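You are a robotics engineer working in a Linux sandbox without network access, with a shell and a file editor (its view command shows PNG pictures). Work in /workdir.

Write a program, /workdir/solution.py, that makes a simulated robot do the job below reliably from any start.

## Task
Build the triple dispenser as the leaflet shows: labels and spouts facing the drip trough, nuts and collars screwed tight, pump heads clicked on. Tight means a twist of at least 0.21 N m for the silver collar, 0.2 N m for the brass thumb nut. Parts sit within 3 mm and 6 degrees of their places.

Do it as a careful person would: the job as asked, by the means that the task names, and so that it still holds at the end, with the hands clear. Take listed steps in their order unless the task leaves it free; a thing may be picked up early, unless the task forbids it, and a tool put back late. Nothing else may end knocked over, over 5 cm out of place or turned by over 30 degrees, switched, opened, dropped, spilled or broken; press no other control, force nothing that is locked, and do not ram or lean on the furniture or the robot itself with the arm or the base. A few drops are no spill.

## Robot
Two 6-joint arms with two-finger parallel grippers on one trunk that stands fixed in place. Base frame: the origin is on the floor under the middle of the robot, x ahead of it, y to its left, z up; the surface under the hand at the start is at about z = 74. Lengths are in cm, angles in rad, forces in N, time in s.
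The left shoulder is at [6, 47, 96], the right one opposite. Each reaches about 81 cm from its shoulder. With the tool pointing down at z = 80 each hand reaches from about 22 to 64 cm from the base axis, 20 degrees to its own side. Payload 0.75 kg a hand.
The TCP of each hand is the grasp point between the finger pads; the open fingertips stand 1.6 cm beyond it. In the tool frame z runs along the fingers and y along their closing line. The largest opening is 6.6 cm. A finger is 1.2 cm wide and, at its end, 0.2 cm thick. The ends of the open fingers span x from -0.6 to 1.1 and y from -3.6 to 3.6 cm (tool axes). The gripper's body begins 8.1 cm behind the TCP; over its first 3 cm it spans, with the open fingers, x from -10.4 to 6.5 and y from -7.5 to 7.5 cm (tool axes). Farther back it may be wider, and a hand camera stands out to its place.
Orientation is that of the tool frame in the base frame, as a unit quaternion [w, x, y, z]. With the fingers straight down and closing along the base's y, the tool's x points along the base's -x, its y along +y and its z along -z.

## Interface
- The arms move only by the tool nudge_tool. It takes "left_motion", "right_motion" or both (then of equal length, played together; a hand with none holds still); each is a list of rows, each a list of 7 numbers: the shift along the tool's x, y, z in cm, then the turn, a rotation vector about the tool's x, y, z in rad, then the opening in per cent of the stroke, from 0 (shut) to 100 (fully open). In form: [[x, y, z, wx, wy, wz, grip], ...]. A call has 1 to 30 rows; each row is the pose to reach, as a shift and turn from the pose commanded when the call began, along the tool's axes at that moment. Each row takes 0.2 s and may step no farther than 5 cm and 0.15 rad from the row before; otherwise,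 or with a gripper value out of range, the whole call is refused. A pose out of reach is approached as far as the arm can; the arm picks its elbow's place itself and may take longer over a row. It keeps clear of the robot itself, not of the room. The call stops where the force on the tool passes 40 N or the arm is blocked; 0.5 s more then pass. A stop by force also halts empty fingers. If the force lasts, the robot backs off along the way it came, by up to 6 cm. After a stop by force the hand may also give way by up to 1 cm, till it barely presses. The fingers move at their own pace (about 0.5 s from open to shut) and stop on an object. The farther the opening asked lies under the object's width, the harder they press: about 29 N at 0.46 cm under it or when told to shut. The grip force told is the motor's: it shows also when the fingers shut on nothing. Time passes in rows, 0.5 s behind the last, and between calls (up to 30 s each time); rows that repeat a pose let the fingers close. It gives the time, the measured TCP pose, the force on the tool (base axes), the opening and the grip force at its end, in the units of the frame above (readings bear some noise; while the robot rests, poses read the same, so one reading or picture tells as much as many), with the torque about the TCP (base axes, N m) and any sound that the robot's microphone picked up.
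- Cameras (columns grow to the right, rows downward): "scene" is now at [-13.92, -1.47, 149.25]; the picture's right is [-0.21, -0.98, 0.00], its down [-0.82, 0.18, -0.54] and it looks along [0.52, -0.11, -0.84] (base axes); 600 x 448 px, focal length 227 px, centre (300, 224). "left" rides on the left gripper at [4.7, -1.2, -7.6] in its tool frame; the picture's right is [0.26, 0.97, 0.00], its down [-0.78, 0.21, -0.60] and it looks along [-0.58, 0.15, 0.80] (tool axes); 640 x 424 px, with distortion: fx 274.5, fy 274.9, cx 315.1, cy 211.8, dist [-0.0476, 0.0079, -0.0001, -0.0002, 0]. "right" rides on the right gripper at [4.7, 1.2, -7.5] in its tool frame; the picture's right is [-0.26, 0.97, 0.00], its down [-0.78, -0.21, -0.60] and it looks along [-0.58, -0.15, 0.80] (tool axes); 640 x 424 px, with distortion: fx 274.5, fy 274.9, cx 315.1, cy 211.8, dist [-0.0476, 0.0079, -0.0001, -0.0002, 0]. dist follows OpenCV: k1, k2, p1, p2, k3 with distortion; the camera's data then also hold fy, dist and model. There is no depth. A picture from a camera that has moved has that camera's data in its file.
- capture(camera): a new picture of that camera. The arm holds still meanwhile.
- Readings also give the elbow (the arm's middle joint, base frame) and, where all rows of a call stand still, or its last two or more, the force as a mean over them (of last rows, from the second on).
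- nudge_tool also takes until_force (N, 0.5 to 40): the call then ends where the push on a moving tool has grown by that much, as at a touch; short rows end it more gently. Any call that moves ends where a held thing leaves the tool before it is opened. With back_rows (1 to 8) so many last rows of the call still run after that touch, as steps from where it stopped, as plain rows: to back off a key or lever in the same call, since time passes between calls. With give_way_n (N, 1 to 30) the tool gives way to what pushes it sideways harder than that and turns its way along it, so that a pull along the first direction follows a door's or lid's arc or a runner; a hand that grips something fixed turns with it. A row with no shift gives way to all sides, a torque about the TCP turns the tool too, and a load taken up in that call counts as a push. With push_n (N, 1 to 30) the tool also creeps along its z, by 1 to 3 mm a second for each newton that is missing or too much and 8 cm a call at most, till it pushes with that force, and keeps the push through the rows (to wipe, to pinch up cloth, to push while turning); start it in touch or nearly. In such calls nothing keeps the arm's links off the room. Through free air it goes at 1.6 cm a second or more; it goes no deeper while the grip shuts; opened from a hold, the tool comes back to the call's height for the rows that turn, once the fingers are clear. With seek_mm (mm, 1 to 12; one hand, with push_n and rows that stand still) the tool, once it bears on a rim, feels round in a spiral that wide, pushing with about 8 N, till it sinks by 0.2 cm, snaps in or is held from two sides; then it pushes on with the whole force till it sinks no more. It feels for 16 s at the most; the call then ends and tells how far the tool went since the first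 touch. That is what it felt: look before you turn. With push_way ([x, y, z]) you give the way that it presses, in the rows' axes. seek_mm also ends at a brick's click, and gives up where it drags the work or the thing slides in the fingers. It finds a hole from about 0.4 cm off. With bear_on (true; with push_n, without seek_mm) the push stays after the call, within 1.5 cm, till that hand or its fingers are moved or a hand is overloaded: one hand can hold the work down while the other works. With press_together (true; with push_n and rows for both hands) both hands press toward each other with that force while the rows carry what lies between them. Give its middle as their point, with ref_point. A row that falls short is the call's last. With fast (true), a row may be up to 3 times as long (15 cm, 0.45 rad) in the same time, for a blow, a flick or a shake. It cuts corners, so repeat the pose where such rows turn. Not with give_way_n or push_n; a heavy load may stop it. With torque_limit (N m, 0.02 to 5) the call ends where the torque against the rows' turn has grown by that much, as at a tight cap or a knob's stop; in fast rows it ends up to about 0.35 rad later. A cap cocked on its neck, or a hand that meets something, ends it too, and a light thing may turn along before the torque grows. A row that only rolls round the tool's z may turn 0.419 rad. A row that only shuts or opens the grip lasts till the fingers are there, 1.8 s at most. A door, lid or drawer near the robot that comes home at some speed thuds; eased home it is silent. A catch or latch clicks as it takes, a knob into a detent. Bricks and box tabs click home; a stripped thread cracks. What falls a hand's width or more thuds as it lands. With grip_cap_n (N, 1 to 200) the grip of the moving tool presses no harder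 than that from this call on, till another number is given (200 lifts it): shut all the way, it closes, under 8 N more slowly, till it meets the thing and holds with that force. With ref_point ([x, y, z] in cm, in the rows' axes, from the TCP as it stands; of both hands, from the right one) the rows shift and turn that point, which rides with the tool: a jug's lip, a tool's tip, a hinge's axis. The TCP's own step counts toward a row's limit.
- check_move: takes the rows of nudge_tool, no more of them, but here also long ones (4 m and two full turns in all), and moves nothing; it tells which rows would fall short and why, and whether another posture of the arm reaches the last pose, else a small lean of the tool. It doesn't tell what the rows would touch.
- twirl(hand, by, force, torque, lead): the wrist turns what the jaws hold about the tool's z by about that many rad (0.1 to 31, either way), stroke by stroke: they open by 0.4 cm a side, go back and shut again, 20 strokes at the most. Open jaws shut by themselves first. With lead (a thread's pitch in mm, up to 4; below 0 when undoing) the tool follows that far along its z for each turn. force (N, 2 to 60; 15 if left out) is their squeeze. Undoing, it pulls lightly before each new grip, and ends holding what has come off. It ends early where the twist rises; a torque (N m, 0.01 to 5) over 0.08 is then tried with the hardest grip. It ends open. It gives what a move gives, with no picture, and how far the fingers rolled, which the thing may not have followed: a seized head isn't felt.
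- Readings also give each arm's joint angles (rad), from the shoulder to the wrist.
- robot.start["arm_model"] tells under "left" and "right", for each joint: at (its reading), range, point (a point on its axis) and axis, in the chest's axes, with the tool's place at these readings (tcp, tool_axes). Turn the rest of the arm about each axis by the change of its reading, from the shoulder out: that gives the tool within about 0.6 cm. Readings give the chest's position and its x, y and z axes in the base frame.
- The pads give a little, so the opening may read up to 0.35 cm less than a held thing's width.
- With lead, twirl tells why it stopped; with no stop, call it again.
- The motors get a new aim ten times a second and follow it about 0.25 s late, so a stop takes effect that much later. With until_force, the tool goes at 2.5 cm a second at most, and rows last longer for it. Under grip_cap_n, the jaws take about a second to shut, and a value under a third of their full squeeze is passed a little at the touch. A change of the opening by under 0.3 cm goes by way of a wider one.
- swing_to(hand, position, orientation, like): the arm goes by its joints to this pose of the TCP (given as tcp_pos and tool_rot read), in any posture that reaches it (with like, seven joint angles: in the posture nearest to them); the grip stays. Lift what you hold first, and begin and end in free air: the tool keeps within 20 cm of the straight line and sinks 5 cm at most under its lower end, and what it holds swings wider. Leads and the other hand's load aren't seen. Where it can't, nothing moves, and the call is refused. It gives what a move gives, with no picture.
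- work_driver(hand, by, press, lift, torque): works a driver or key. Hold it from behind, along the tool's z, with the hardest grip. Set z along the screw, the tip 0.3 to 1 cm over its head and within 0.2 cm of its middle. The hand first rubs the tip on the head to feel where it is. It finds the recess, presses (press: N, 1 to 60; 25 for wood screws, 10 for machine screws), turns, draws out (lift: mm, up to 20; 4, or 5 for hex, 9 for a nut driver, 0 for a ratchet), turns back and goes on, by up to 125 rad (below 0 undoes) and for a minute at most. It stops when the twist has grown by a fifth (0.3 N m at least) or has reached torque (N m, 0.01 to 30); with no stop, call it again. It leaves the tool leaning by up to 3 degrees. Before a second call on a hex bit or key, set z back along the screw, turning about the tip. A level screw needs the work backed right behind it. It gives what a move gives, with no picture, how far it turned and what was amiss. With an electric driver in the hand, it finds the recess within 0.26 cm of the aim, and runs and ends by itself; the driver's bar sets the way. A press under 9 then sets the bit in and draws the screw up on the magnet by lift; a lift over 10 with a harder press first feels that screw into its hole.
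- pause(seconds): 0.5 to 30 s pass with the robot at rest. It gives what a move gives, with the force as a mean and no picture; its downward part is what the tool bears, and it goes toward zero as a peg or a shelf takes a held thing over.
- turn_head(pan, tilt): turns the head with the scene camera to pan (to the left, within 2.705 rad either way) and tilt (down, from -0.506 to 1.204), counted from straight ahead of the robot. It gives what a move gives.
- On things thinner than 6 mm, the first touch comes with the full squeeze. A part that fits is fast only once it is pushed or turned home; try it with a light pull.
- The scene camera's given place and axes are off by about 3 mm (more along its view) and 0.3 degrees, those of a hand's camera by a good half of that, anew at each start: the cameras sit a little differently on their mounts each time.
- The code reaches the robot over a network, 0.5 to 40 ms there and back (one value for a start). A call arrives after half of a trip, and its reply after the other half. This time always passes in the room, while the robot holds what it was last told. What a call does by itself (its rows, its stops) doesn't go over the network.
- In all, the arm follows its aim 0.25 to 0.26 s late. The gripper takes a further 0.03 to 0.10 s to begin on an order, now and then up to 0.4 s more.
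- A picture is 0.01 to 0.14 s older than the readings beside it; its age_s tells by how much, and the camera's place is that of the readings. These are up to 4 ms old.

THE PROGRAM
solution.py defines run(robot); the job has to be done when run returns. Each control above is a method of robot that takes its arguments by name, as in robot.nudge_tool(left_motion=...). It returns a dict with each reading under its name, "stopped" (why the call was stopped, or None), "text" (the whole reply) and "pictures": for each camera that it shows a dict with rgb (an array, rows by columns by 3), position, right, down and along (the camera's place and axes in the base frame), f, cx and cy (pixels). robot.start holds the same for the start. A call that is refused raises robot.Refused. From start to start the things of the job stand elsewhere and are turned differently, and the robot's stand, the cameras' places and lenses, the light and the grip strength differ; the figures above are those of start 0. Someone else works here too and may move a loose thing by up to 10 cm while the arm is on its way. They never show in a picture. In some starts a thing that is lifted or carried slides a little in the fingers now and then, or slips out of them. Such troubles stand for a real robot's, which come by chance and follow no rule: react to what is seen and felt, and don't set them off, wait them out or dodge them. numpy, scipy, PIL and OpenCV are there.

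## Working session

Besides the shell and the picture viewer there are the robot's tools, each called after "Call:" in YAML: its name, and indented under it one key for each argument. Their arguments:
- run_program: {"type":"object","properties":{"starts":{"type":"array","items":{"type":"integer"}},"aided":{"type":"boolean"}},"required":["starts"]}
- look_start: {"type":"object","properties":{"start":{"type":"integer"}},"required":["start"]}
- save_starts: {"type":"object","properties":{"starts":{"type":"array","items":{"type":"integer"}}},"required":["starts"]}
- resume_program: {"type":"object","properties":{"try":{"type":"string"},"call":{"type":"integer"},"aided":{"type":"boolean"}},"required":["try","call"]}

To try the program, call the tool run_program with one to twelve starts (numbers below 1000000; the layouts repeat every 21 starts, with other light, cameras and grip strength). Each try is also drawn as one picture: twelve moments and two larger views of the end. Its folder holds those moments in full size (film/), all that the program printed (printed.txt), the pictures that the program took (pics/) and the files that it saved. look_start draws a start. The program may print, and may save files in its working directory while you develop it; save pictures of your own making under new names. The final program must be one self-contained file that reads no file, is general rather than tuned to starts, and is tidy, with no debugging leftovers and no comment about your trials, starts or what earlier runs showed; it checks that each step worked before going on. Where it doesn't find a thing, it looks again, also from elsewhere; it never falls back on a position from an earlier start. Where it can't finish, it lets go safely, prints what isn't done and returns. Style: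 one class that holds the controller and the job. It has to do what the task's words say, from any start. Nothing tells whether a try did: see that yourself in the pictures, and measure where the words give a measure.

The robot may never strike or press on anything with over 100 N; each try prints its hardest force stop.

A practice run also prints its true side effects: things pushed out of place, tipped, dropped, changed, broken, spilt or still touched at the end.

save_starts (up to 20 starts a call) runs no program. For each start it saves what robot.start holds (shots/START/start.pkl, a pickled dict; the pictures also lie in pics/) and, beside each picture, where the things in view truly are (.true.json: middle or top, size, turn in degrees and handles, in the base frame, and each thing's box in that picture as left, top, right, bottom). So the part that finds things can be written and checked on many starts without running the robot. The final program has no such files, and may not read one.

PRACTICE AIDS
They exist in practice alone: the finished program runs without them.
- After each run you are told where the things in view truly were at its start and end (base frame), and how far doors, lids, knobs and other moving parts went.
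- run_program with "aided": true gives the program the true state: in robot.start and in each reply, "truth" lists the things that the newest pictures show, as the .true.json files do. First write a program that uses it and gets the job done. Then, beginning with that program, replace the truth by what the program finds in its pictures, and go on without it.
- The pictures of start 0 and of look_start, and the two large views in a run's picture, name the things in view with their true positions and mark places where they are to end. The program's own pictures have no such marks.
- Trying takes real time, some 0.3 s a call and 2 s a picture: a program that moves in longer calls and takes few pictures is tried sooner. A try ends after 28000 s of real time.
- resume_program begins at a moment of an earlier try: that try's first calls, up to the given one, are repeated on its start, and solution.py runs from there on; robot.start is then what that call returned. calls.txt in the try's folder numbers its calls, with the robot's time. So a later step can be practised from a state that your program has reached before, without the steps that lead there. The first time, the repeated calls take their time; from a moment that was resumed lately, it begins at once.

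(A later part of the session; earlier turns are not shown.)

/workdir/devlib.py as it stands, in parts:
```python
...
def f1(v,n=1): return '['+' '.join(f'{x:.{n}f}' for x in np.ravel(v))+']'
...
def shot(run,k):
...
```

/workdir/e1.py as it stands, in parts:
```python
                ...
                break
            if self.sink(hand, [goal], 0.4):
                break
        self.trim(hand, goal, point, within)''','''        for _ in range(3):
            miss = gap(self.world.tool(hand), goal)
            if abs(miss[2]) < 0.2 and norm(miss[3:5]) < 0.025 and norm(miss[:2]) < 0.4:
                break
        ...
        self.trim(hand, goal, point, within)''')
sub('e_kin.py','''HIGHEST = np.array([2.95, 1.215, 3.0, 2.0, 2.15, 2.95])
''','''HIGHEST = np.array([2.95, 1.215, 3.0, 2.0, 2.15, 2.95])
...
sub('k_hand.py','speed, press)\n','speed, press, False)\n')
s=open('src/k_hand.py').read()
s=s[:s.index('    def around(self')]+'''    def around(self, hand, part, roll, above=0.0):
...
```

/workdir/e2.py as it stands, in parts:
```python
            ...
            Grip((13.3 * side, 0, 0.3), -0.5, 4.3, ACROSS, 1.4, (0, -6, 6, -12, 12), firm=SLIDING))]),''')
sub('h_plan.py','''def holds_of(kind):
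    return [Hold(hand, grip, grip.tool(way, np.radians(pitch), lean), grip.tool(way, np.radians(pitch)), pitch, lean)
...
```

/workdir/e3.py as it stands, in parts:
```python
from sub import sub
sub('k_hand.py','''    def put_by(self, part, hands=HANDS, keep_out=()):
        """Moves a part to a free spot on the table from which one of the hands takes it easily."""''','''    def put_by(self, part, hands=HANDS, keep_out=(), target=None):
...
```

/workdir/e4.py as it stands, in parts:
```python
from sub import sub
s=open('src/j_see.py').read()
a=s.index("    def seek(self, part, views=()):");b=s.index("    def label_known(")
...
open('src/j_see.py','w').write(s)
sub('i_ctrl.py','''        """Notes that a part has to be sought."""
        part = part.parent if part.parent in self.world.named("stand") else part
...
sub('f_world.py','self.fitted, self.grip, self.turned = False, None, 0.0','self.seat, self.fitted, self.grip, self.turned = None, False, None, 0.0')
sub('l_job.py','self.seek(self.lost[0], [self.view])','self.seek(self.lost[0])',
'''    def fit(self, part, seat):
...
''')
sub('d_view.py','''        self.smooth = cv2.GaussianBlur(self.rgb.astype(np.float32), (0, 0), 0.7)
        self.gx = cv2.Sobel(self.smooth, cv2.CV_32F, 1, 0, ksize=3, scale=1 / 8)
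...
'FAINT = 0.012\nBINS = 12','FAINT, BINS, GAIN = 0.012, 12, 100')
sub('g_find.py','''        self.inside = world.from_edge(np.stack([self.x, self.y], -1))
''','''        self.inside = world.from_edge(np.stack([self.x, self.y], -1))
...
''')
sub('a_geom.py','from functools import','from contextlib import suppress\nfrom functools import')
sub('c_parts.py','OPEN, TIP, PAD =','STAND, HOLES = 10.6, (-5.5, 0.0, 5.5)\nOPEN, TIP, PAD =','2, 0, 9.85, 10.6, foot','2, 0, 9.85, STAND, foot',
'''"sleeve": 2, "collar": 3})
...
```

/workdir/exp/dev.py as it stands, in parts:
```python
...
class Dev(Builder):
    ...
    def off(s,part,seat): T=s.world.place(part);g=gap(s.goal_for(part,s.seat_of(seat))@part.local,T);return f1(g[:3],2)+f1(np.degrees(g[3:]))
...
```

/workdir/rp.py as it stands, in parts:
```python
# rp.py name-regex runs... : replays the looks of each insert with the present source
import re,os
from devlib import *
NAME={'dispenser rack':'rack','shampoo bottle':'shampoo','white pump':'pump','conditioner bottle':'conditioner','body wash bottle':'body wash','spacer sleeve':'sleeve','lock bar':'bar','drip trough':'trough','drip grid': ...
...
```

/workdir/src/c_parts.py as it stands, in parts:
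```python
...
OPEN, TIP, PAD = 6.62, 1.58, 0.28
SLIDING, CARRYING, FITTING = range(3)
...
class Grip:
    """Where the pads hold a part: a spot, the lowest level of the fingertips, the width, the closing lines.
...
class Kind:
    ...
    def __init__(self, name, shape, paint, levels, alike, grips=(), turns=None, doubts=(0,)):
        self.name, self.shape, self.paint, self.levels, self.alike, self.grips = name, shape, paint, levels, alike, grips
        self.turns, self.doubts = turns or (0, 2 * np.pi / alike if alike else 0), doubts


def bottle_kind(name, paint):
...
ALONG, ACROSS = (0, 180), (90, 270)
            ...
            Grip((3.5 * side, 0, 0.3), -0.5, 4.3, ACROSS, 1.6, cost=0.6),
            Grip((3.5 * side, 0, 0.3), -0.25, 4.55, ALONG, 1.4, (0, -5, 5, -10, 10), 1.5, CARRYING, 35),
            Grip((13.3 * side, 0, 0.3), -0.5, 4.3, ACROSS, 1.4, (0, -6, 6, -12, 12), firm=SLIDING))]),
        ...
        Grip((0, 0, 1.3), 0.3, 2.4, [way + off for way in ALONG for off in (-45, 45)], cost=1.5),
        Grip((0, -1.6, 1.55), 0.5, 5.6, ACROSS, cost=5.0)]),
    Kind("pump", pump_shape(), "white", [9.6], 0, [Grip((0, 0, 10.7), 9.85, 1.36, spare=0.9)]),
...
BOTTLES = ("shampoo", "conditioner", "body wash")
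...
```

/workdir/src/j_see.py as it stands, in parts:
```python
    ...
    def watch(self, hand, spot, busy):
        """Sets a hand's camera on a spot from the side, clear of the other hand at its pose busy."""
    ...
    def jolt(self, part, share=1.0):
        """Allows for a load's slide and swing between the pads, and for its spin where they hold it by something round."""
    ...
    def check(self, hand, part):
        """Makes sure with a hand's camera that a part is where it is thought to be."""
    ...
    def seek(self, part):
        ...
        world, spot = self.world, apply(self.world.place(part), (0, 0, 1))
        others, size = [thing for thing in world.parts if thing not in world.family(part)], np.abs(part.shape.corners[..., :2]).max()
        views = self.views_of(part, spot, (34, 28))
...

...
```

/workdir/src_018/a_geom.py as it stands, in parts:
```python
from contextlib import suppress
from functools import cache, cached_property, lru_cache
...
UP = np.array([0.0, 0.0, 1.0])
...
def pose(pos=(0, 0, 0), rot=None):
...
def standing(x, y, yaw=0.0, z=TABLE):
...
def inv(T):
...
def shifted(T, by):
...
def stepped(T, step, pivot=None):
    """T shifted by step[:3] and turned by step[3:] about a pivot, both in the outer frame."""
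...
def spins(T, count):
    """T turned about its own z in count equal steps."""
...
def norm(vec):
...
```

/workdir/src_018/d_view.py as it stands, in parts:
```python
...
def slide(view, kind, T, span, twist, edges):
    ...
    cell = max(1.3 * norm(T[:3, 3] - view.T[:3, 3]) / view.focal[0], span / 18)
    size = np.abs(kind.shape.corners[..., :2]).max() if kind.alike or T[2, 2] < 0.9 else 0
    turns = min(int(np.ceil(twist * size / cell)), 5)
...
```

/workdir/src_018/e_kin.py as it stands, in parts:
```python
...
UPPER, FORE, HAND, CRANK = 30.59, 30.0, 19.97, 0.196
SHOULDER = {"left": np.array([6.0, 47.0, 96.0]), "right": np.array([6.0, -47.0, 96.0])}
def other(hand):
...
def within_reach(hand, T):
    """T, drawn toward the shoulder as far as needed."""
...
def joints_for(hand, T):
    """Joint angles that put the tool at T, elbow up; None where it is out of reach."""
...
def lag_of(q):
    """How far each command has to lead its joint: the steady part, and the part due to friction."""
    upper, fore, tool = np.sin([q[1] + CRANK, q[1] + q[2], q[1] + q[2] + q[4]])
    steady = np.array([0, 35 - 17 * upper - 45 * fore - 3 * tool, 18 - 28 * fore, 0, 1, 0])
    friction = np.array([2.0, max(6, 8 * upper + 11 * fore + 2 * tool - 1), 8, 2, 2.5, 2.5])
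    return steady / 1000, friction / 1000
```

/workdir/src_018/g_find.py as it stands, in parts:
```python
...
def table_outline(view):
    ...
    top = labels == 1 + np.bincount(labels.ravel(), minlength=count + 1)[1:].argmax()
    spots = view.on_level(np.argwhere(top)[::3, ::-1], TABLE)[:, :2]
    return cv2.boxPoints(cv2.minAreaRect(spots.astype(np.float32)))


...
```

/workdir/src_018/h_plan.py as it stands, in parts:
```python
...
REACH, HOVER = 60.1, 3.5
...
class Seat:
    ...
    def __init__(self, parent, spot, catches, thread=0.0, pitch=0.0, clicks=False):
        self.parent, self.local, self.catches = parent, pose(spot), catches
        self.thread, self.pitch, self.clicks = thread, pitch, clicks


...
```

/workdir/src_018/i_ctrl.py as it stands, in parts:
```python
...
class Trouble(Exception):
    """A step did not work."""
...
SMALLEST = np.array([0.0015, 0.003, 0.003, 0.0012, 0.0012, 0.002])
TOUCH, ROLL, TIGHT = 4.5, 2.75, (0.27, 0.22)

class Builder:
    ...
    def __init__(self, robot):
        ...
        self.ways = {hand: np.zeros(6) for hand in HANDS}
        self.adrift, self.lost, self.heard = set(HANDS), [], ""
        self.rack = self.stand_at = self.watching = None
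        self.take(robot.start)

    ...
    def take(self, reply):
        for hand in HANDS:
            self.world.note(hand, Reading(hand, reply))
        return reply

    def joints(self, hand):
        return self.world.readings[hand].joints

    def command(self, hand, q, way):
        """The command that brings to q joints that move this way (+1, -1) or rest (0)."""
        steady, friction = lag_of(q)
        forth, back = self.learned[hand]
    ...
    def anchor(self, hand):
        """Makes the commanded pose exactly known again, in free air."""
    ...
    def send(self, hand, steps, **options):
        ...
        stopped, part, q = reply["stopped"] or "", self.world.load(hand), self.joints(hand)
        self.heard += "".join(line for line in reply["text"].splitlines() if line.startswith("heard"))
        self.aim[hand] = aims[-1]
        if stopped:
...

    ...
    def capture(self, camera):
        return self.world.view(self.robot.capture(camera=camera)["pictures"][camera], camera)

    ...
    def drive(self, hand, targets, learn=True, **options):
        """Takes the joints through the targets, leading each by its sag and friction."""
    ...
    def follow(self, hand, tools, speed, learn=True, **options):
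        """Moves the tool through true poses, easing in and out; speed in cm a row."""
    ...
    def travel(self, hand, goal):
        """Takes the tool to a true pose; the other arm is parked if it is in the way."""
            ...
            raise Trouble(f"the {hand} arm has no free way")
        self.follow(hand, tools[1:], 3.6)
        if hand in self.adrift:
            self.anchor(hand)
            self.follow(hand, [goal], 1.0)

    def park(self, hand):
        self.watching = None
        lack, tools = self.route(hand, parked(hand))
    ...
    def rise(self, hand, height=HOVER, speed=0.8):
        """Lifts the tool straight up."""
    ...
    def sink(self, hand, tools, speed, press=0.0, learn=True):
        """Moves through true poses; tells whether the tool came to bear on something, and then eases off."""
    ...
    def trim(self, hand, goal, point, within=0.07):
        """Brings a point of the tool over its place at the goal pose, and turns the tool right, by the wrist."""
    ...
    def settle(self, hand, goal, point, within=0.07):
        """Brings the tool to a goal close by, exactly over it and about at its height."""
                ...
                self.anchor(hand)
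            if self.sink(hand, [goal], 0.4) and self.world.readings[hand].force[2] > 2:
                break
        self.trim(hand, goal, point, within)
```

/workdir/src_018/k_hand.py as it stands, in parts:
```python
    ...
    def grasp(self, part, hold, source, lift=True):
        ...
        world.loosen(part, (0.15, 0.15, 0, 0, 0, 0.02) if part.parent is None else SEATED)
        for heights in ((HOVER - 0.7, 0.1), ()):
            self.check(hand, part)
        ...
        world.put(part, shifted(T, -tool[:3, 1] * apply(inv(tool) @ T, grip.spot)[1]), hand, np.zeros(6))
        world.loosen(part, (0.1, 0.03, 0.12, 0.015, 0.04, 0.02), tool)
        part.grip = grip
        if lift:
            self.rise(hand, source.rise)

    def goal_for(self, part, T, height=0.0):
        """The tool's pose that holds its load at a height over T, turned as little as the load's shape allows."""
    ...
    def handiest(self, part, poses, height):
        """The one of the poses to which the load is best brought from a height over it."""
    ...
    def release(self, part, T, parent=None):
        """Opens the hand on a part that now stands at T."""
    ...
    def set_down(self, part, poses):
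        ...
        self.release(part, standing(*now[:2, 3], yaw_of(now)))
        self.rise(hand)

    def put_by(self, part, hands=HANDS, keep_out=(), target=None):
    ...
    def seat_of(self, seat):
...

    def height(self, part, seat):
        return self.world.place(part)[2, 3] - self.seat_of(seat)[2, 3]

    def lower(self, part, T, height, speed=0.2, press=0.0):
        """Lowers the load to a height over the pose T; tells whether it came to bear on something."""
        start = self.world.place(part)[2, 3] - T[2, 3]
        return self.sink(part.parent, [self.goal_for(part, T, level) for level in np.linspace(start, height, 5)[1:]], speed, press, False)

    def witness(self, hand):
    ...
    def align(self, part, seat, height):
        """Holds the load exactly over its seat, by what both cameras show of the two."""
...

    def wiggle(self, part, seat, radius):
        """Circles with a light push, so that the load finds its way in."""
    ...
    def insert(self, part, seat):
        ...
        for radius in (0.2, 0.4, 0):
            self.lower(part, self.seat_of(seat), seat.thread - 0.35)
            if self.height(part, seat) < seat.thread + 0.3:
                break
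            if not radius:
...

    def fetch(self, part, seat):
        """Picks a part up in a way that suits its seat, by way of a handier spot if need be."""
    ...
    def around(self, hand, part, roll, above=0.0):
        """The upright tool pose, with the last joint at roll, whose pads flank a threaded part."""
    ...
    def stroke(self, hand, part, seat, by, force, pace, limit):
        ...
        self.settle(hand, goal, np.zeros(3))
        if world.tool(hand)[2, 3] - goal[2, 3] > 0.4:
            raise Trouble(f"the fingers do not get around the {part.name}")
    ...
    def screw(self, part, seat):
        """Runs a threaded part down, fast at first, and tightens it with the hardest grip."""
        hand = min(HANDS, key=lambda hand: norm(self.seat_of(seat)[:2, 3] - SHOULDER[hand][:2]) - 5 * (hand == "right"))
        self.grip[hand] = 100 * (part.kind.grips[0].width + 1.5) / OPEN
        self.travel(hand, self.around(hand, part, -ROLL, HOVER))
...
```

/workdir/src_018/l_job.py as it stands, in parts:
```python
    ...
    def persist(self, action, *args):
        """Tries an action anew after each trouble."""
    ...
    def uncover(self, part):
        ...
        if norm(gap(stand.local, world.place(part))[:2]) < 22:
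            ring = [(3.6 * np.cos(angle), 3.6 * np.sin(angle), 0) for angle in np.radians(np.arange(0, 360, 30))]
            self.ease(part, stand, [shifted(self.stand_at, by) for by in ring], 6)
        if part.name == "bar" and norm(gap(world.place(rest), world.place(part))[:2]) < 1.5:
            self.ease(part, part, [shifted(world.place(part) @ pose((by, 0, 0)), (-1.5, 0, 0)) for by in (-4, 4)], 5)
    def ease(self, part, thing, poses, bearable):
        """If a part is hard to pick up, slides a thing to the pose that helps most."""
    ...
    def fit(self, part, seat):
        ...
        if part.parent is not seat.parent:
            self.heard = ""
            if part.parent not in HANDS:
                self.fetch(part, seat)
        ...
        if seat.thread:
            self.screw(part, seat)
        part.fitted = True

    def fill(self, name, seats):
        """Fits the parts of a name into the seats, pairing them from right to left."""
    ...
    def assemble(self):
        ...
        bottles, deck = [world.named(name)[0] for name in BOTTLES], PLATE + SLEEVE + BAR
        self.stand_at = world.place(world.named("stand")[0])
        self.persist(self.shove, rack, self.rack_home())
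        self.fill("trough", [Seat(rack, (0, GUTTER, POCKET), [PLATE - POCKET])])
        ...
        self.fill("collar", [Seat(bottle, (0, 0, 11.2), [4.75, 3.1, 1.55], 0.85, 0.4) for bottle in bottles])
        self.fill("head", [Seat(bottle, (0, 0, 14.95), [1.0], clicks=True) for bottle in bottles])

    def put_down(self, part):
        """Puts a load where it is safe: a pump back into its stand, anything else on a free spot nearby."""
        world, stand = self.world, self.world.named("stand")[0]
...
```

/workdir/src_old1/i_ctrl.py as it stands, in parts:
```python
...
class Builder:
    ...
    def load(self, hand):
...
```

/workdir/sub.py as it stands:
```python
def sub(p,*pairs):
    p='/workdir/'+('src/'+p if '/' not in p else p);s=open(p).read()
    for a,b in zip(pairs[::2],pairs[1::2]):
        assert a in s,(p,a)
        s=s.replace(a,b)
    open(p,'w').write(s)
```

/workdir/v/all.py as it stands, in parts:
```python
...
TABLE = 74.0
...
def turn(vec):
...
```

```bash
cd /workdir; python3 - <<'E'
from sub import sub
sub('e_kin.py','''    upper, fore, tool = np.sin([q[1] + CRANK, q[1] + q[2], q[1] + q[2] + q[4]])
    steady = np.array([0, 35 - 17 * upper - 45 * fore - 3 * tool, 18 - 28 * fore, 0, 1, 0])
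    friction = np.array([2.0, max(6, 8 * upper + 11 * fore + 2 * tool - 1), 8, 2, 2.5, 2.5])
    return steady / 1000, friction / 1000
''','''    upper, fore = np.sin([q[1] + CRANK, q[1] + q[2]])
    levers = np.array([1, upper, fore, fore * np.cos(q[4]) + np.cos(q[1] + q[2]) * np.cos(q[3]) * np.sin(q[4])])
    steady = np.array([0, levers @ (-1.1, -15.8, -9.6, -2.1), levers @ (-2.1, 0.5, -6.4, -3.3), 4 * q[3], 1.2 * q[4] - 1.4, 0])
    friction = np.array([2.6, max(6, levers @ (6.8, 9.1, 2.2, 0.7)), levers @ (4.9, -2.4, 2.6, 2.4), 2, 2.6, 2.4])
    return steady / 1000, friction / 1000
''')
sub('i_ctrl.py','''            self.world.note(hand, Reading(hand, reply))
        return reply
''','''            self.world.note(hand, Reading(hand, reply))
        return self.listen(reply)

    def listen(self, reply):
        """Keeps track of whether the last click was that of a part snapping on, not off."""
        sounds = re.findall("snap|pop", "".join(re.findall("^heard.*", reply.get("text", ""), re.MULTILINE)))
        self.snapped = sounds[-1] == "snap" if sounds else self.snapped
        return reply
''','''        self.adrift, self.lost, self.heard = set(HANDS), [], ""
''','''        self.adrift, self.lost, self.snapped = set(HANDS), [], False
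''','''        self.heard += "".join(line for line in reply["text"].splitlines() if line.startswith("heard"))
''','','self.world.view(self.robot.capture(camera=camera)["pictures"][camera], camera)','self.world.view(self.listen(self.robot.capture(camera=camera))["pictures"][camera], camera)',
'''            if self.sink(hand, [goal], 0.4) and self.world.readings[hand].force[2] > 2:
                break
''','''            if self.sink(hand, [goal], 0.4):
                goal = shifted(goal, 0.12 * UP)
                self.rise(hand, 0.3, 0.4)
                self.trim(hand, goal, point, within)
''','''        self.follow(hand, tools[1:], 3.6)
        if hand in self.adrift:
            self.anchor(hand)
            self.follow(hand, [goal], 1.0)
''','''        self.follow(hand, tools[1:], 3.6)
        if hand in self.adrift:
            self.anchor(hand)
            self.follow(hand, [goal], 1.0)
        if self.world.load(hand) is not None:
            self.jolt(self.world.load(hand))
''')
sub('a_geom.py','from contextlib','import re\nfrom contextlib')
sub('k_hand.py','((HOVER - 0.7, 0.1), ())','((HOVER - 0.7, 0.55), ())',
'''        world.loosen(part, (0.1, 0.03, 0.12, 0.015, 0.04, 0.02), tool)
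        part.grip = grip
''','''        world.loosen(part, (0.08, 0.03, 0.05, 0.015, 0.02, 0.02), tool)
        part.grip = grip
''','''        start = self.world.place(part)[2, 3] - T[2, 3]
        return self.sink(part.parent, [self.goal_for(part, T, level) for level in np.linspace(start, height, 5)[1:]], speed, press, False)
''','''        levels = np.linspace(self.world.place(part)[2, 3] - T[2, 3], height, 5)[1:]
        touched = self.sink(part.parent, [self.goal_for(part, T, level) for level in levels], speed, learn=False)
        self.jolt(part, 1.0 if touched else 0.4)
        return touched
''','def lower(self, part, T, height, speed=0.2, press=0.0):','def lower(self, part, T, height, speed=0.2):')
s=open('src/k_hand.py').read()
a,b=s.index('    def wiggle('),s.index('    def fetch(')
s=s[:a]+'''    def wiggle(self, part, seat, radius, depth):
        """Lowers the load by a depth in small circles, so that it finds its way in."""
        hand, targets = part.parent, []
        goal = self.goal_for(part, self.seat_of(seat), self.height(part, seat))
        twist = radius / max(part.kind.length, 4) * (part.kind.alike > 0)
        for k in range(1, 31):
            size, angle = min(0.3 + k / 25, 1, (30 - k) / 4), k * np.pi / 3.3
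            step = size * np.r_[radius * np.cos(angle), radius * np.sin(angle), 0, 0, 0, twist * np.sin(0.62 * angle)]
            step[2] = -depth * min(k / 24, 1)
            targets.append(joints_for(hand, within_reach(hand, self.world.as_read(hand, stepped(goal, step)))))
        self.drive(hand, targets, False, until_force=30)
        self.world.loosen(self.rack, (0.1, 0.1, 0, 0, 0, 0.006))
        self.jolt(part)

    def passes(self, part, seat, level):
        """Lowers the load till it is under a level; false if it bears on something before."""
        if self.height(part, seat) > level + 2.2:
            if self.lower(part, self.seat_of(seat), self.height(part, seat) - 0.9):
                return False
            self.lower(part, self.seat_of(seat), level + 0.5, 0.5)
        for beyond in (0.35, 0.7):
            touched = self.lower(part, self.seat_of(seat), level - beyond)
            if touched or self.height(part, seat) < level - 0.15:
                break
        return self.height(part, seat) < level

    def peck(self, part, seat, level):
        """Brings down a long load that has gone in with one end only, by moving it toward either end."""
        hand, home = part.parent, seat.local
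        for along in (0.45, -0.45):
            self.rise(hand, 0.35, 0.4)
            seat.local = home @ pose((along, 0, 0))
            self.trim(hand, self.goal_for(part, self.seat_of(seat), self.height(part, seat)), part.local[:3, 3], 0.15)
            if self.passes(part, seat, level):
                return True
        return False

    def enter(self, part, seat, catch, level):
        """Gets the load past a height at which it may catch and on to a level, each try with a slightly different aim."""
        hand, is_long = part.parent, part.kind.length > 5
        for attempt, (x, y, twist) in enumerate(AIMS):
            size = 0.12 * (1 + 0.7 * (seat.failures % 2))
            seat.local = standing(size * x, size * y, size * twist / part.kind.length * (part.kind.alike > 0), 0) @ pose()
            seat.local[:3, 3] += seat.spot
            self.align(part, seat, catch + 0.65)
            if not self.lower(part, self.seat_of(seat), catch + 0.25):
                self.trim(hand, self.goal_for(part, self.seat_of(seat), self.height(part, seat)), part.local[:3, 3], 0.04)
            if is_long and attempt % 2:
                self.wiggle(part, seat, 0.2, 0.9)
            if self.passes(part, seat, level):
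                break
            if part.name == "trough" and self.height(part, seat) < catch - 0.3 and self.peck(part, seat, level):
                break
            self.wiggle(part, seat, 0.25 + 0.15 * (attempt % 2), 0.4)
            if self.passes(part, seat, level):
                break
            self.rise(hand, max(catch + 0.8 - self.height(part, seat), 0.6) + 0.8 * is_long)
        else:
            seat.failures += 1
            raise Trouble(f"the {part.name} does not go in")
        seat.local = pose(seat.spot)

    def insert(self, part, seat):
        """Lowers the load into its seat and lets go of it there."""
        hand, over, seat.local = part.parent, seat.catches[0] + 1.2, pose(seat.spot)
        T = self.handiest(part, spins(self.seat_of(seat), part.kind.alike or 24), over)
        self.travel(hand, shifted(T, UP * over) @ inv(part.local))
        self.watch(other(hand), T[:3, 3] + UP * seat.catches[0], T @ inv(part.local))
        for catch in seat.catches:
            if self.height(part, seat) > catch + 1.5:
                self.lower(part, self.seat_of(seat), catch + 0.9, 0.5)
            self.enter(part, seat, catch, seat.thread + 0.3 if catch == seat.catches[-1] else catch - 0.35)
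        self.release(part, self.goal_for(part, self.seat_of(seat), seat.thread) @ part.local, seat.parent)
        self.rise(hand, seat.catches[0] + 0.5 if part.name == "collar" else HOVER)
        self.check(hand, part)

    def click(self, part, seat):
        """Presses on top of a part with the fingertips till it is heard to snap on."""
        hand = self.nearest_hand(seat)
        self.grip[hand] = 10.0
        self.travel(hand, self.around(hand, part, 0.0, HOVER))
        self.check(hand, part)
        self.settle(hand, self.around(hand, part, 0.0, 2.3), np.array([PAD, 0, TIP]))
        for depth in (0.5, 1.0, 1.6):
            if not self.snapped:
                self.sink(hand, [self.around(hand, part, 0.0, 1.7 - depth)], 0.2, 6 * depth, False)
        self.grip[hand] = 10.0
        self.rise(hand)
        if not self.snapped:
            raise Trouble(f"the {part.name} does not click")

'''+s[b:]
s=s.replace('''        hand = min(HANDS, key=lambda hand: norm(self.seat_of(seat)[:2, 3] - SHOULDER[hand][:2]) - 5 * (hand == "right"))
''','''        hand = self.nearest_hand(seat)
''').replace('''    def height(self, part, seat):''','''    def nearest_hand(self, seat):
        return min(HANDS, key=lambda hand: norm(self.seat_of(seat)[:2, 3] - SHOULDER[hand][:2]) - 5 * (hand == "right"))

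    def height(self, part, seat):''').replace('goal[2, 3] > 0.4:','goal[2, 3] > 0.55:').replace('''        self.grip[hand] = 10.0
        self.rise(hand)
''','''        self.rise(hand)
''').replace('''            seat.local = standing(size * x, size * y, size * twist / part.kind.length * (part.kind.alike > 0), 0) @ pose()
            seat.local[:3, 3] += seat.spot
''','''            seat.local = pose(seat.spot) @ standing(size * x, size * y, size * twist / part.kind.length * (part.kind.alike > 1 or part.name in BOTTLES), 0)
''')
open('src/k_hand.py','w').write(s)
sub('h_plan.py','self.parent, self.local, self.catches = parent, pose(spot), catches','self.parent, self.spot, self.local, self.catches, self.failures = parent, spot, pose(spot), catches, 0')
sub('c_parts.py','''turns or (0, 2 * np.pi / alike if alike else 0), doubts
''','''turns or (0, 2 * np.pi / alike if alike else 0), doubts
        self.length = np.abs(shape.corners[..., :2]).max()
''','Grip((3.5 * side, 0, 0.3), -0.25, 4.55, ALONG, 1.4,','Grip((3.5 * side, 0, 0.3), -0.25, 4.25, ALONG, 2.0,',
'''        Grip((0, -1.6, 1.55), 0.5, 5.6''','''        Grip((0, 0, 1.3), 0.3, 2.4, [way + off for way in ALONG for off in (-60, 60)], 4.2, cost=3.0, firm=CARRYING),
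        Grip((0, -1.6, 1.55), 0.5, 5.6''')
sub('d_view.py','np.abs(kind.shape.corners[..., :2]).max() if kind.alike','kind.length if kind.alike')
sub('j_see.py','np.abs(part.shape.corners[..., :2]).max()','part.kind.length')
sub('i_ctrl.py','TOUCH, ROLL,','AIMS = ((0, 0, 0), (0, 0, 0), (0, 0, 1), (0, 0, -1), (1, 0, 0), (-1, 0, 0), (0, 1, 0), (0, -1, 0))\nTOUCH, ROLL,')
sub('l_job.py','''            self.heard = ""
''','''            self.snapped = False
''','''            self.screw(part, seat)
''','''            self.screw(part, seat)
        if seat.clicks and not self.snapped:
            self.click(part, seat)
''')
E
cat v/o1.txt; grep -v '!' runs/018_start22/log.txt | head -30 | cut -c1-150; cat t48.py | head -30
```

```text
    4 c2   NEW nudge_tool left joints allow a turn about the tool's z of: [2.618, -3.491]
    8 c5   NEW nudge_tool right joints allow a turn about the tool's z of: [3.491, -2.618]
  130 c79 == end
from devlib import *
run=sys.argv[1];name=sys.argv[2]
b,h,pic,D=shot(run,14);W=b.world
st=sorted(glob.glob(f'runs/{run}/state*.pkl'),key=lambda f:int(f.split('state')[1][:-4]))[0];W=restore(pickle.load(open(st,'rb'))).world
views=[]
for k in range(1,14):
    b2,h,pic,D=shot(run,k);v=b2.world.view(pic,h);views.append(v)
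for v in views: W.aim(v)
s=Search(W,views,without=W.named(name));K=KINDS[name]
print([(round(c,2),f1(T[:2,3]),round(np.degrees(yaw_of(T)))) for c,T in s.candidates(K,np.eye(4),K.levels,4)[0]]);print([(round(c,2),f1(T[:2,3]),round(np.degrees(yaw_of(T)))) for c,T in s.find(K,1)])
print([(p.name,f1(W.place(p)[:2,3],0)) for p in W.parts])
m=s.paint_map(K.paint,K.levels[0]);m=cv2.resize((255*m[::-1,::-1]).astype(np.uint8),(640,424));m=np.dstack([m]*3)
cv2.imwrite('v/a.png',np.vstack([np.hstack([overlay(W,views[1]),overlay(W,views[2])]),np.hstack([overlay(W,views[8]),m])]))
```

```bash
cd /workdir; python3 - <<'E'
from sub import sub
sub('k_hand.py','''        self.release(part, self.goal_for(part, self.seat_of(seat), seat.thread) @ part.local, seat.parent)
''','''        self.lower(part, self.seat_of(seat), seat.thread - 0.35)
        self.release(part, self.goal_for(part, self.seat_of(seat), seat.thread) @ part.local, seat.parent)
''')
E
cat > t56.py <<'E'
from devlib import *
import os
ims=[]
for run in sys.argv[1:]:
    b,h,pic,D=shot(run,1);v=b.world.view(pic,h);c=table_outline(v)
    im=np.ascontiguousarray(v.rgb[...,::-1]).copy();m=painted('table',v.tint)>.5;im[m,2]=im[m,2]*.6
    cv2.polylines(im,[v.project(np.c_[c,[TABLE]*4]).round().astype(np.int32)],True,(0,0,255));ims.append(im[100:380])
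ims+=[0*ims[0]]*(len(ims)%2)
cv2.imwrite('v/a.png',np.vstack([np.hstack(ims[i:i+2]) for i in range(0,len(ims),2)]))
for run in sorted(glob.glob('runs/01[5-8]*')):
    if not os.path.exists(run+'/shot1.pkl'): continue
    b,h,pic,D=shot(run[5:],1)
    if h!='scene': continue
    c=table_outline(b.world.view(pic,h));s=sorted([norm(c[0]-c[1]),norm(c[1]-c[2])]);d=c[1]-c[0];print(run[5:],f1(s,0),f1(c.mean(0),0),f'{np.degrees(wrap(np.arctan2(d[1],d[0]),np.pi/2)):.1f}',end='; ')
E
rm -f v/a.png; python3 t56.py 018_start22 018_start23; cat v/o1.txt
```

```text
015_start10 [72 131] [58 -4] 0.0; 015_start12 [76 132] [61 -0] 0.2; 015_start18 [72 132] [63 1] 0.1; 015_start2 [72 131] [59 5] 0.2; 015_start6 [72 132] [58 -5] 0.4; 017_start10 [72 131] [58 -4] -0.1; 017_start16 [72 131] [58 -10] 0.5; 017_start18 [72 132] [63 1] 0.0; 017_start19 [78 133] [62 -10] -0.0; 017_start2 [72 131] [59 5] 0.1; 018_start21 [74 133] [59 -10] 0.4; 018_start22 [77 133] [64 5] 2.3; 018_start23 [72 131] [58 6] 0.1; 018_start24 [72 131] [58 -14] -0.1; 018_start25 [73 132] [59 6] 0.2; 018_start26 [76 132] [64 -10] 0.0; 018_start27 [74 133] [59 -5] 0.2; 018_start28 [73 131] [58 5] 0.3; 018_start29 [73 133] [59 -4] -0.2; 018_start30 [73 133] [64 0] -0.0; 018_start31 [73 131] [58 -5] 0.3; trough 22 rms [0.05 0.06 0.07 0.42 0.79] z -0.06 worst 21#36[0.0 0.1 -0.0 -0.1 -1.5] 21#34[-0.0 0.1 -0.0 -0.1 -1.5] 21#38[-0.0 0.0 -0.1 -0.3 -1.3]
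bar 28 rms [0.05 0.08 0.06 0.35 0.57] z -0.06 worst 31#157[0.0 0.1 0.0 0.3 -1.1] 29#98[0.1 0.0 0.0 0.7 1.0] 29#97[0.0 0.1 0.0 -0.1 1.0]
head 25 rms [0.12 0.07 0.06 0.79 1.63] z -0.09 worst 31#341[-0.3 0.0 0.1 -0.1 -1.9] 28#276[0.2 0.1 -0.0 -1.1 1.5] 31#359[-0.2 0.0 0.1 -0.8 -2.5]
```

View /workdir/v/a.png

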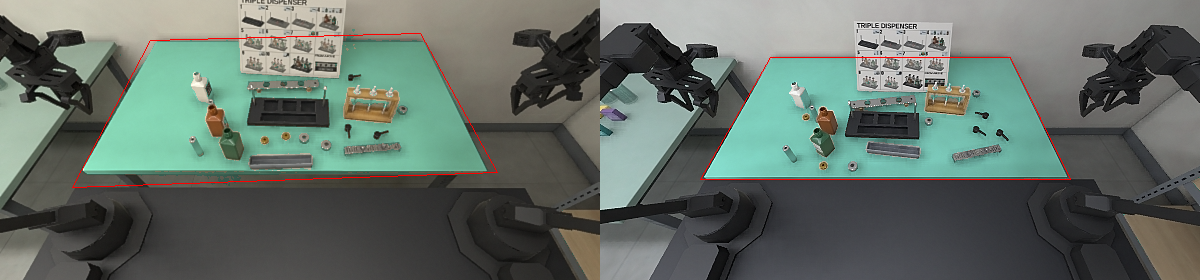

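```bash
cd /workdir; python3 - <<'E'
from sub import sub
sub('g_find.py','''    spots = view.on_level(np.argwhere(top)[::3, ::-1], TABLE)[:, :2]
    return cv2.boxPoints(cv2.minAreaRect(spots.astype(np.float32)))
''','''    spots, boxes = view.on_level(np.argwhere(top)[::3, ::-1], TABLE)[:, :2], []
    for yaw in np.radians(np.arange(-15, 15.1, 0.5)):
        rot = turn((0, 0, yaw))[:2, :2]
        (x0, y0), (x1, y1) = np.percentile(spots @ rot, (1, 99), axis=0)
        boxes.append(((x1 - x0) * (y1 - y0), np.array([(x0, y0), (x1, y0), (x1, y1), (x0, y1)]) @ rot.T))
    return min(boxes, key=lambda box: box[0])[1]
''')
E
rm -f v/a.png; python3 t56.py 018_start22 018_start26; python3 - <<'E'
import json
d=json.load(open('/workdir/shots/1/pics/000_scene.true.json')) if 0 else None
E
ls shots | tr '\n' ' '; cat v/o1.txt | tail -4
```

```text
015_start10 [69 129] [57 -4] 0.0; 015_start12 [70 128] [58 -0] 0.0; 015_start18 [70 129] [62 1] 1.0; 015_start2 [70 129] [58 5] 0.5; 015_start6 [69 129] [57 -5] 0.0; 017_start10 [69 129] [57 -4] 0.0; 017_start16 [69 129] [57 -10] 1.0; 017_start18 [70 129] [62 1] 0.0; 017_start19 [71 130] [59 -10] 0.0; 017_start2 [70 129] [58 5] 0.5; 018_start21 [70 130] [58 -10] 0.0; 018_start22 [70 129] [62 5] 0.5; 018_start23 [69 128] [57 5] -0.5; 018_start24 [69 128] [57 -14] 0.0; 018_start25 [69 129] [57 6] 0.5; 018_start26 [69 129] [63 -10] 0.5; 018_start27 [70 130] [58 -5] 0.5; 018_start28 [70 129] [57 5] 0.5; 018_start29 [70 129] [58 -5] 0.0; 018_start30 [71 130] [64 0] 0.0; 018_start31 [69 128] [57 -5] 0.5; 0 1 10 11 12 13 14 15 16 17 18 19 2 3 4 5 6 7 8 9 trough 22 rms [0.05 0.06 0.07 0.42 0.79] z -0.06 worst 21#36[0.0 0.1 -0.0 -0.1 -1.5] 21#34[-0.0 0.1 -0.0 -0.1 -1.5] 21#38[-0.0 0.0 -0.1 -0.3 -1.3]
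bar 28 rms [0.05 0.08 0.06 0.35 0.57] z -0.06 worst 31#157[0.0 0.1 0.0 0.3 -1.1] 29#98[0.1 0.0 0.0 0.7 1.0] 29#97[0.0 0.1 0.0 -0.1 1.0]
head 25 rms [0.12 0.07 0.06 0.79 1.63] z -0.09 worst 31#341[-0.3 0.0 0.1 -0.1 -1.9] 28#276[0.2 0.1 -0.0 -1.1 1.5] 31#359[-0.2 0.0 0.1 -0.8 -2.5]
```

View /workdir/v/a.png

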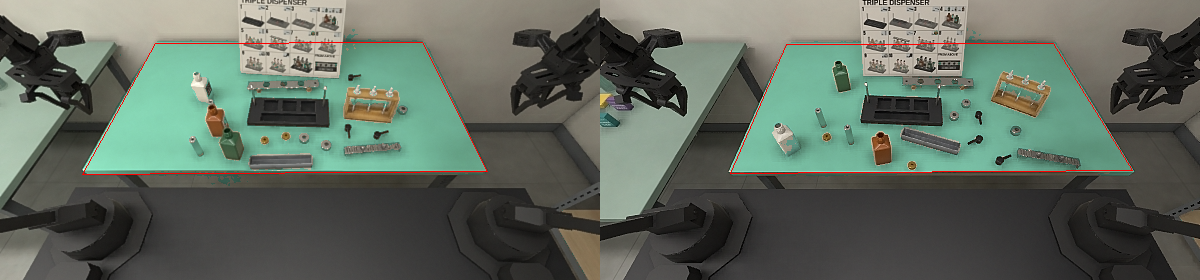

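```bash
cd /workdir; export OMP_NUM_THREADS=1; cat t50.py; cat dry.py; python3 t50.py 2>&1 | cut -c1-200 | tail
```

```text
from devlib import *
st=sorted(glob.glob(f'runs/018_start28/state*.pkl'),key=lambda f:int(f.split('state')[1][:-4]))[-2];b=restore(pickle.load(open(st,'rb')));W=b.world
part=[p for p in W.named('head') if p.parent is None][0];src=b.source(part);T=W.place(part)
for h in holds_of(part.kind):
    if src.bounds(h).min()<np.inf:
        tools=[shifted(T@h.tool,UP*u) for u in np.linspace(0,3.5,3)];s=max(strain(h.hand,t) for t in tools)
        balls=gripper_balls(h.grip.opening);low=apply(tools[0],balls[:,:3])[:,2]-balls[:,3]-TABLE;ib=balls[:,2]<-1
        own=part.shape.distance(apply(h.tool,balls[ib,:3]))-balls[ib,3]
        c=[r.min() for r in src.rooms[h.hand].clearance(tools,h.grip.opening,table=False)]
        print(h.hand,part.kind.grips.index(h.grip),h.pitch,f'{s:.1f} low {low[ib].min():.2f} own {own.min():.2f}',f1(c,2),f1(tools[0][:3,2],2),'x',f1(tools[0][:3,0],1))
print(b.stand_at if hasattr(b,'stand_at') else '')
stand=W.named('stand')[0];home=standing(56.8,-25.1,yaw_of(W.place(stand)))
for r in (3.6,8,12):
    o=[]
    for a in np.radians(np.arange(0,360,30)):
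        stand.local=shifted(home,(r*np.cos(a),r*np.sin(a),0));o.append(best_hold(holds_of(part.kind),[b.source(part)])[0])
    print(r,f1(o))
import os;os.environ['OMP_NUM_THREADS']=os.environ['OPENBLAS_NUM_THREADS']='1'
from t8 import *
import time,traceback
class Dry(Builder):
    """kinematic dry run of the planner"""
    def __init__(s,n):
        s.world=W=World();s.aim={};s.grip={h:100. for h in HANDS};s.learned={h:np.zeros((2,6)) for h in HANDS};s.out=[];s.rows=s.looks=0;s.adrift=set();s.ways={h:np.zeros(6) for h in HANDS};s.lost=[];s.watching=None
        for h in HANDS: s.jump(h,parked(h))
        tr={}
        for f in glob.glob(f'shots/{n}/pics/*.true.json'):
            d=json.load(open(f));d=d if isinstance(d,list) else d.get('things',d)
            for t in d: tr[(t['name'],tuple(np.round(t['centre'],0)))]=t
        ws=sorted(f for k in range(n,400,21) for f in glob.glob(f'runs/*_start{k}/world.pkl'))
        seen=pickle.load(open(ws[-1],'rb')) if ws else []
        its=items_of(list(tr.values()));W.table=np.array([[22,-62],[22,62],[100,62],[100,-62.]])
        for k,T,_ in seen:
            if k=='table': W.table=T
            elif k=='leaflet' or k in('nut','collar','head','sleeve') and not any(norm(gap(T,X)[:2])<2 for _,X in its) and sum(a==k for a,_ in its)<STOCK[k!='nut'][k]: its.append((k,T))
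        P=[T for k,T in its if k=='pump'];mid=np.mean([T[:3,3] for T in P],0);st=W.add(KINDS['stand'],standing(*mid[:2],yaw_of(P[0])))
        for k,T in its:
            if k not in('pump','leaflet'): T[2,3]=TABLE+1.4*(k=='bar')
            p=W.add(KINDS[k],T,st if k=='pump' else None);p.faces[0]=3
            if k=='bar': W.add(KINDS['rest'],shifted(T,-1.4*UP))
        s.rack=W.named('rack')[0]
    def jump(s,h,T,w=None):
        r=Reading.__new__(Reading);r.pose=T;r.force=np.zeros(3);r.joints=joints_for(h,T);r.width=s.grip[h]*OPEN/100 or (s.want if w is None else w);s.world.note(h,r);s.aim[h]=T
    def drive(s,h,targets,learn=True,**o): s.jump(h,tool_at(h,targets[-1]));s.rows+=len(targets)+3;return dict(stopped=None)
    def play(s,h,aims,**o): s.jump(h,s.world.readings[h].pose);s.rows+=6
    def look(s,h,part=None): s.rows+=1;s.looks+=1;return True
    def anchor(s,h): pass
    def roll(s,h,to,pace=.41,**o):
        q=s.joints(h).copy();s.rows+=abs(to-q[5])/pace+3;q[5]=to
        if pace>.1 or 1: s.jump(h,tool_at(h,q))
        return 'torque' if o and s.height(*s.sc)<.01 else ''
    def lower(s,part,T,height,*a): return super().lower(part,T,max(height,s.floor),*a) or height<s.floor
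    def click(s,*a): pass
    def insert(s,part,seat): s.floor=seat.thread;super().insert(part,seat)
    def screw(s,part,seat): s.sc=part,seat;s.want=part.kind.grips[0].width;super().screw(part,seat)
    def watch(s,h,*a):
        super().watch(h,*a)
        if not s.watching: s.out.append('NOWIT')
    def park(s,h): s.out.append('P');super().park(h)
    def grasp(s,part,hold,source,*a):
        s.floor=0;s.want=hold.grip.width;s.out.append(f'{part.name[:4]}:{hold.hand[0]}{hold.pitch}'+'^'*(not np.allclose(hold.tool,hold.lifted)));super().grasp(part,hold,source,*a)
    def set_down(s,part,poses): super().set_down(part,poses);s.out[-1]+='>'+str(s.world.place(part)[:2,3].round().astype(int).tolist()).replace(' ','')
    def recover(s,t): raise t
if __name__=='__main__':
    for n in map(int,sys.argv[1:]):
        b=Dry(n);t=time.process_time()
        try: b.assemble()
        except Trouble as e: b.out.append('!!! '+str(e))
        print(n,*b.out,f'| {b.rows*.2:.0f}s looks {b.looks} cpu {time.process_time()-t:.0f}',flush=True)
right 2 49 1.0 low -0.16 own -0.21 [3.00 -0.93] [0.58 0.48 -0.65] x [0.5 0.4 0.8]
right 2 56 1.1 low -2.05 own -0.25 [3.00 -1.99] [0.64 0.53 -0.56] x [0.4 0.4 0.8]
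right 2 56 1.0 low 0.67 own -0.32 [3.00 -1.21] [0.64 0.53 -0.56] x [-0.4 -0.4 -0.8]
right 2 49 0.6 low 1.58 own -0.10 [3.00 0.37] [0.58 0.48 -0.65] x [-0.5 -0.4 -0.8]
right 2 42 inf low 1.86 own 0.15 [3.00 2.00] [0.52 0.43 -0.74] x [-0.6 -0.5 -0.7]
right 3 56 inf low -1.83 own 1.39 [3.00 0.15] [0.29 0.78 -0.56] x [0.2 0.5 0.8]

3.6 [inf inf inf inf inf inf inf inf inf inf inf inf]
8 [inf inf inf inf inf 7.3 7.3 7.3 7.3 7.3 7.3 inf]
12 [inf inf inf inf 7.3 7.3 7.3 7.3 7.3 7.3 7.3 inf]
```

```bash
cd /workdir; export OMP_NUM_THREADS=1; python3 - <<'E'
from sub import sub
sub('c_parts.py','for off in (-60, 60)], 4.2','for off in (-55, 55)], 4.2')
sub('l_job.py','''            ring = [(3.6 * np.cos(angle), 3.6 * np.sin(angle), 0) for angle in np.radians(np.arange(0, 360, 30))]
            self.ease(part, stand, [shifted(self.stand_at, by) for by in ring], 6)
''','''            for radius, bearable in ((3.6, 6), (8.5, 19)):
                self.ease(part, stand, [shifted(self.stand_at, radius * way[:3, 0]) for way in spins(pose(), 12)], bearable)
''','''        self.stand_at = world.place(world.named("stand")[0])
''','''        stand = world.named("stand")[0]
        self.stand_at = world.place(stand)
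''','''clicks=True) for bottle in bottles])
''','''clicks=True) for bottle in bottles])
        if norm(gap(self.stand_at, world.place(stand))[:2]) > 4.2:
            self.persist(self.shove, stand, self.stand_at, 0.6)
''')
E
python3 t50.py 2>&1 | cut -c1-200 | tail -8
sed -i 's/    def click(s,\*a): pass/    def click(s,*a): s.want=.6;s.snapped=True;super().click(*a)/; s/s.lost=\[\];/s.lost=[];s.snapped=False;/' dry.py
cat v/o1.txt | tail -4; time (python3 dry.py 11 12 13 14 15 > v/o2.txt 2>&1 & python3 dry.py 16 17 18 19 7; wait; cat v/o2.txt)
```

```text
right 2 56 inf low 0.67 own -0.11 [3.00 -1.93] [0.68 0.47 -0.56] x [-0.5 -0.3 -0.8]
right 2 49 0.7 low 1.58 own 0.06 [3.00 -0.24] [0.62 0.43 -0.65] x [-0.5 -0.4 -0.8]
right 2 42 inf low 1.86 own 0.30 [3.00 1.52] [0.55 0.38 -0.74] x [-0.6 -0.4 -0.7]
right 3 56 inf low -1.83 own 1.39 [3.00 0.15] [0.29 0.78 -0.56] x [0.2 0.5 0.8]

3.6 [inf inf inf inf inf inf inf inf inf inf inf inf]
8 [inf inf inf inf 9.3 7.3 7.3 7.3 7.3 7.3 7.3 inf]
12 [inf inf inf inf 7.3 7.3 7.3 7.3 7.3 7.3 7.3 inf]
trough 22 rms [0.05 0.06 0.07 0.42 0.79] z -0.06 worst 21#36[0.0 0.1 -0.0 -0.1 -1.5] 21#34[-0.0 0.1 -0.0 -0.1 -1.5] 21#38[-0.0 0.0 -0.1 -0.3 -1.3]
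bar 28 rms [0.05 0.08 0.06 0.35 0.57] z -0.06 worst 31#157[0.0 0.1 0.0 0.3 -1.1] 29#98[0.1 0.0 0.0 0.7 1.0] 29#97[0.0 0.1 0.0 -0.1 1.0]
head 25 rms [0.12 0.07 0.06 0.79 1.63] z -0.09 worst 31#341[-0.3 0.0 0.1 -0.1 -1.9] 28#276[0.2 0.1 -0.0 -1.1 1.5] 31#359[-0.2 0.0 0.1 -0.8 -2.5]
16 trou:l7>[47,30] head:r7>[45,-46] rack:r0 trou:l7 P grid:r0 P body:l35 P cond:l21 sham:l7 P slee:l28>[45,-5] slee:r0 P slee:l0 bar:r14 P>[47,-16] bar:r0 nut:l21 P>[47,-3] nut:r7 P nut:l7 pump:r0 pump:r7 pump:r7 coll:r7 coll:r0 P coll:r0 P head:r0 head:r0 P head:r0 P | 1142s looks 226 cpu 42
17 cond:l0>[30,17] trou:l0>[53,22] coll:r0>[28,-28] rack:r0 trou:l7 P grid:r0 P body:l35 P>[47,-5] body:r7 P cond:l21 P sham:l7 P slee:l28>[45,-5] slee:r0 P slee:l0 bar:r35>[47,-8] bar:r0 P pump:r0 pump:r0 pump:r7 coll:r7 coll:r0 P head:r0 head:r14 P | 749s looks 162 cpu 28
18 grid:r0>[35,-38] trou:l0>[35,22] head:r0>[55,-48] head:r0>[40,-53] coll:r0>[32,-56] rack:l28 trou:l14 grid:r0 P body:l0 P>[32,15] body:r28 P cond:l28 P sham:l14 P slee:l28>[47,-3] slee:r7 P slee:l0 bar:l21^ bar:l35^>[52,-5] bar:r14 P nut:l7>[30,12] nut:r14 P nut:l0 pump:r14 pump:r14 pump:r21 coll:r0 coll:r0 P coll:r7 P head:r0 head:r0 head:r0 P | 1227s looks 241 cpu 61
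19 trou:l7>[55,20] coll:r0>[50,-38] nut:l7>[40,24] rack:r0 trou:l7 P grid:r7 P body:l35 P cond:l21 sham:l7 P slee:l28>[45,-6] slee:r0 P slee:l0 bar:r7 P nut:l21 P>[47,-3] nut:r7 P nut:l28 pump:r0 pump:r7 pump:r7 coll:r0 coll:r0 P coll:r7 P head:r0 head:r0 P head:r0 P | 1136s looks 228 cpu 43
7 grid:r0>[27,-38] trou:r0>[42,-43] head:r0>[55,-43] rack:l7 trou:r0 P grid:r0 body:l35 P cond:l21 sham:l7 P slee:l28>[45,-5] slee:r0 P slee:l0 bar:l28 nut:l21>[48,-3] nut:r7 P nut:l0 pump:r0 pump:r7 pump:r14 coll:r0 coll:r7 P stan:r0 coll:r14>[62,-38] coll:r0 P head:r0 head:r0 P stan:r0 head:r56 P>[62,-46] head:r0 | 1160s looks 238 cpu 45
11 trou:l0>[27,25] head:r0>[45,-31] head:r7>[32,-48] head:r0>[55,-48] coll:r0>[35,-28] rack:l14 trou:l14 P grid:r0 P sham:l35 P cond:l21 body:l7 P slee:l0>[25,7] slee:r0 P slee:l0 bar:l21>[50,9] bar:l14 P nut:l0>[25,7] nut:r0 P nut:l0 pump:r0 pump:r0 pump:r7 coll:r7 coll:r35 P coll:r28 P head:r7 head:r0 P head:r0 P | 1256s looks 236 cpu 47
12 grid:r0>[27,-36] trou:r0>[37,-56] rack:l14 trou:r0 P grid:r0 sham:l0 P>[28,12] sham:r14 P cond:l21 P body:l7 P slee:l0>[28,12] slee:r14 P slee:l0 P bar:l28 nut:l0>[25,7] nut:r0 P nut:l7 pump:r0 pump:r0 pump:r7 coll:r0 coll:r14 P coll:r0 P head:r0 head:r0 P head:r0 P | 1163s looks 226 cpu 43
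13 grid:r0>[32,-41] trou:l0>[38,19] head:r0>[50,-53] rack:r14 trou:l7 P grid:r0 P body:l0 P>[32,12] body:r21 P cond:l28 P sham:l21 P slee:l0>[32,12] slee:r21 P slee:l0 bar:r35 P>[62,-56] bar:r0 nut:l0 P>[32,12] nut:r21 P nut:l0 pump:r0 pump:r7 pump:r14 coll:r0 coll:r0 P stan:r0 coll:r28>[53,-13] coll:r0 P head:r0 head:r0 P head:r0 P | 1212s looks 238 cpu 51
14 grid:r0>[45,-40] trou:l0>[55,37] head:r0>[30,-31] coll:r7>[27,-40] rack:r0 trou:l7 P grid:r0 P body:l35 P cond:l21 sham:l7 P slee:l28>[45,-5] slee:r0 P slee:l0 bar:r35 P>[50,-18] bar:r0 nut:r35 P nut:l0 pump:r21 pump:r28 pump:r35 P coll:r7 coll:r0 P coll:r0 P head:r0 head:r0 P head:r0 P | 1150s looks 235 cpu 43
15 grid:r0>[35,-38] trou:r0>[53,-46] head:r0>[35,-56] rack:r14 trou:r0 grid:r0 body:l28>[50,0] body:r21 P cond:l28 P sham:l28 P slee:l0>[30,10] slee:r14 P slee:l0 P bar:l35 P>[52,2] bar:l14 nut:l0>[30,12] nut:r14 P nut:l0 pump:r21 pump:r28 pump:r35 coll:r0 coll:r0 P coll:r7 P head:r0 head:r0 head:r0 P | 1177s looks 232 cpu 46
real	4m33.446s
user	7m29.514s
sys	0m2.258s
```

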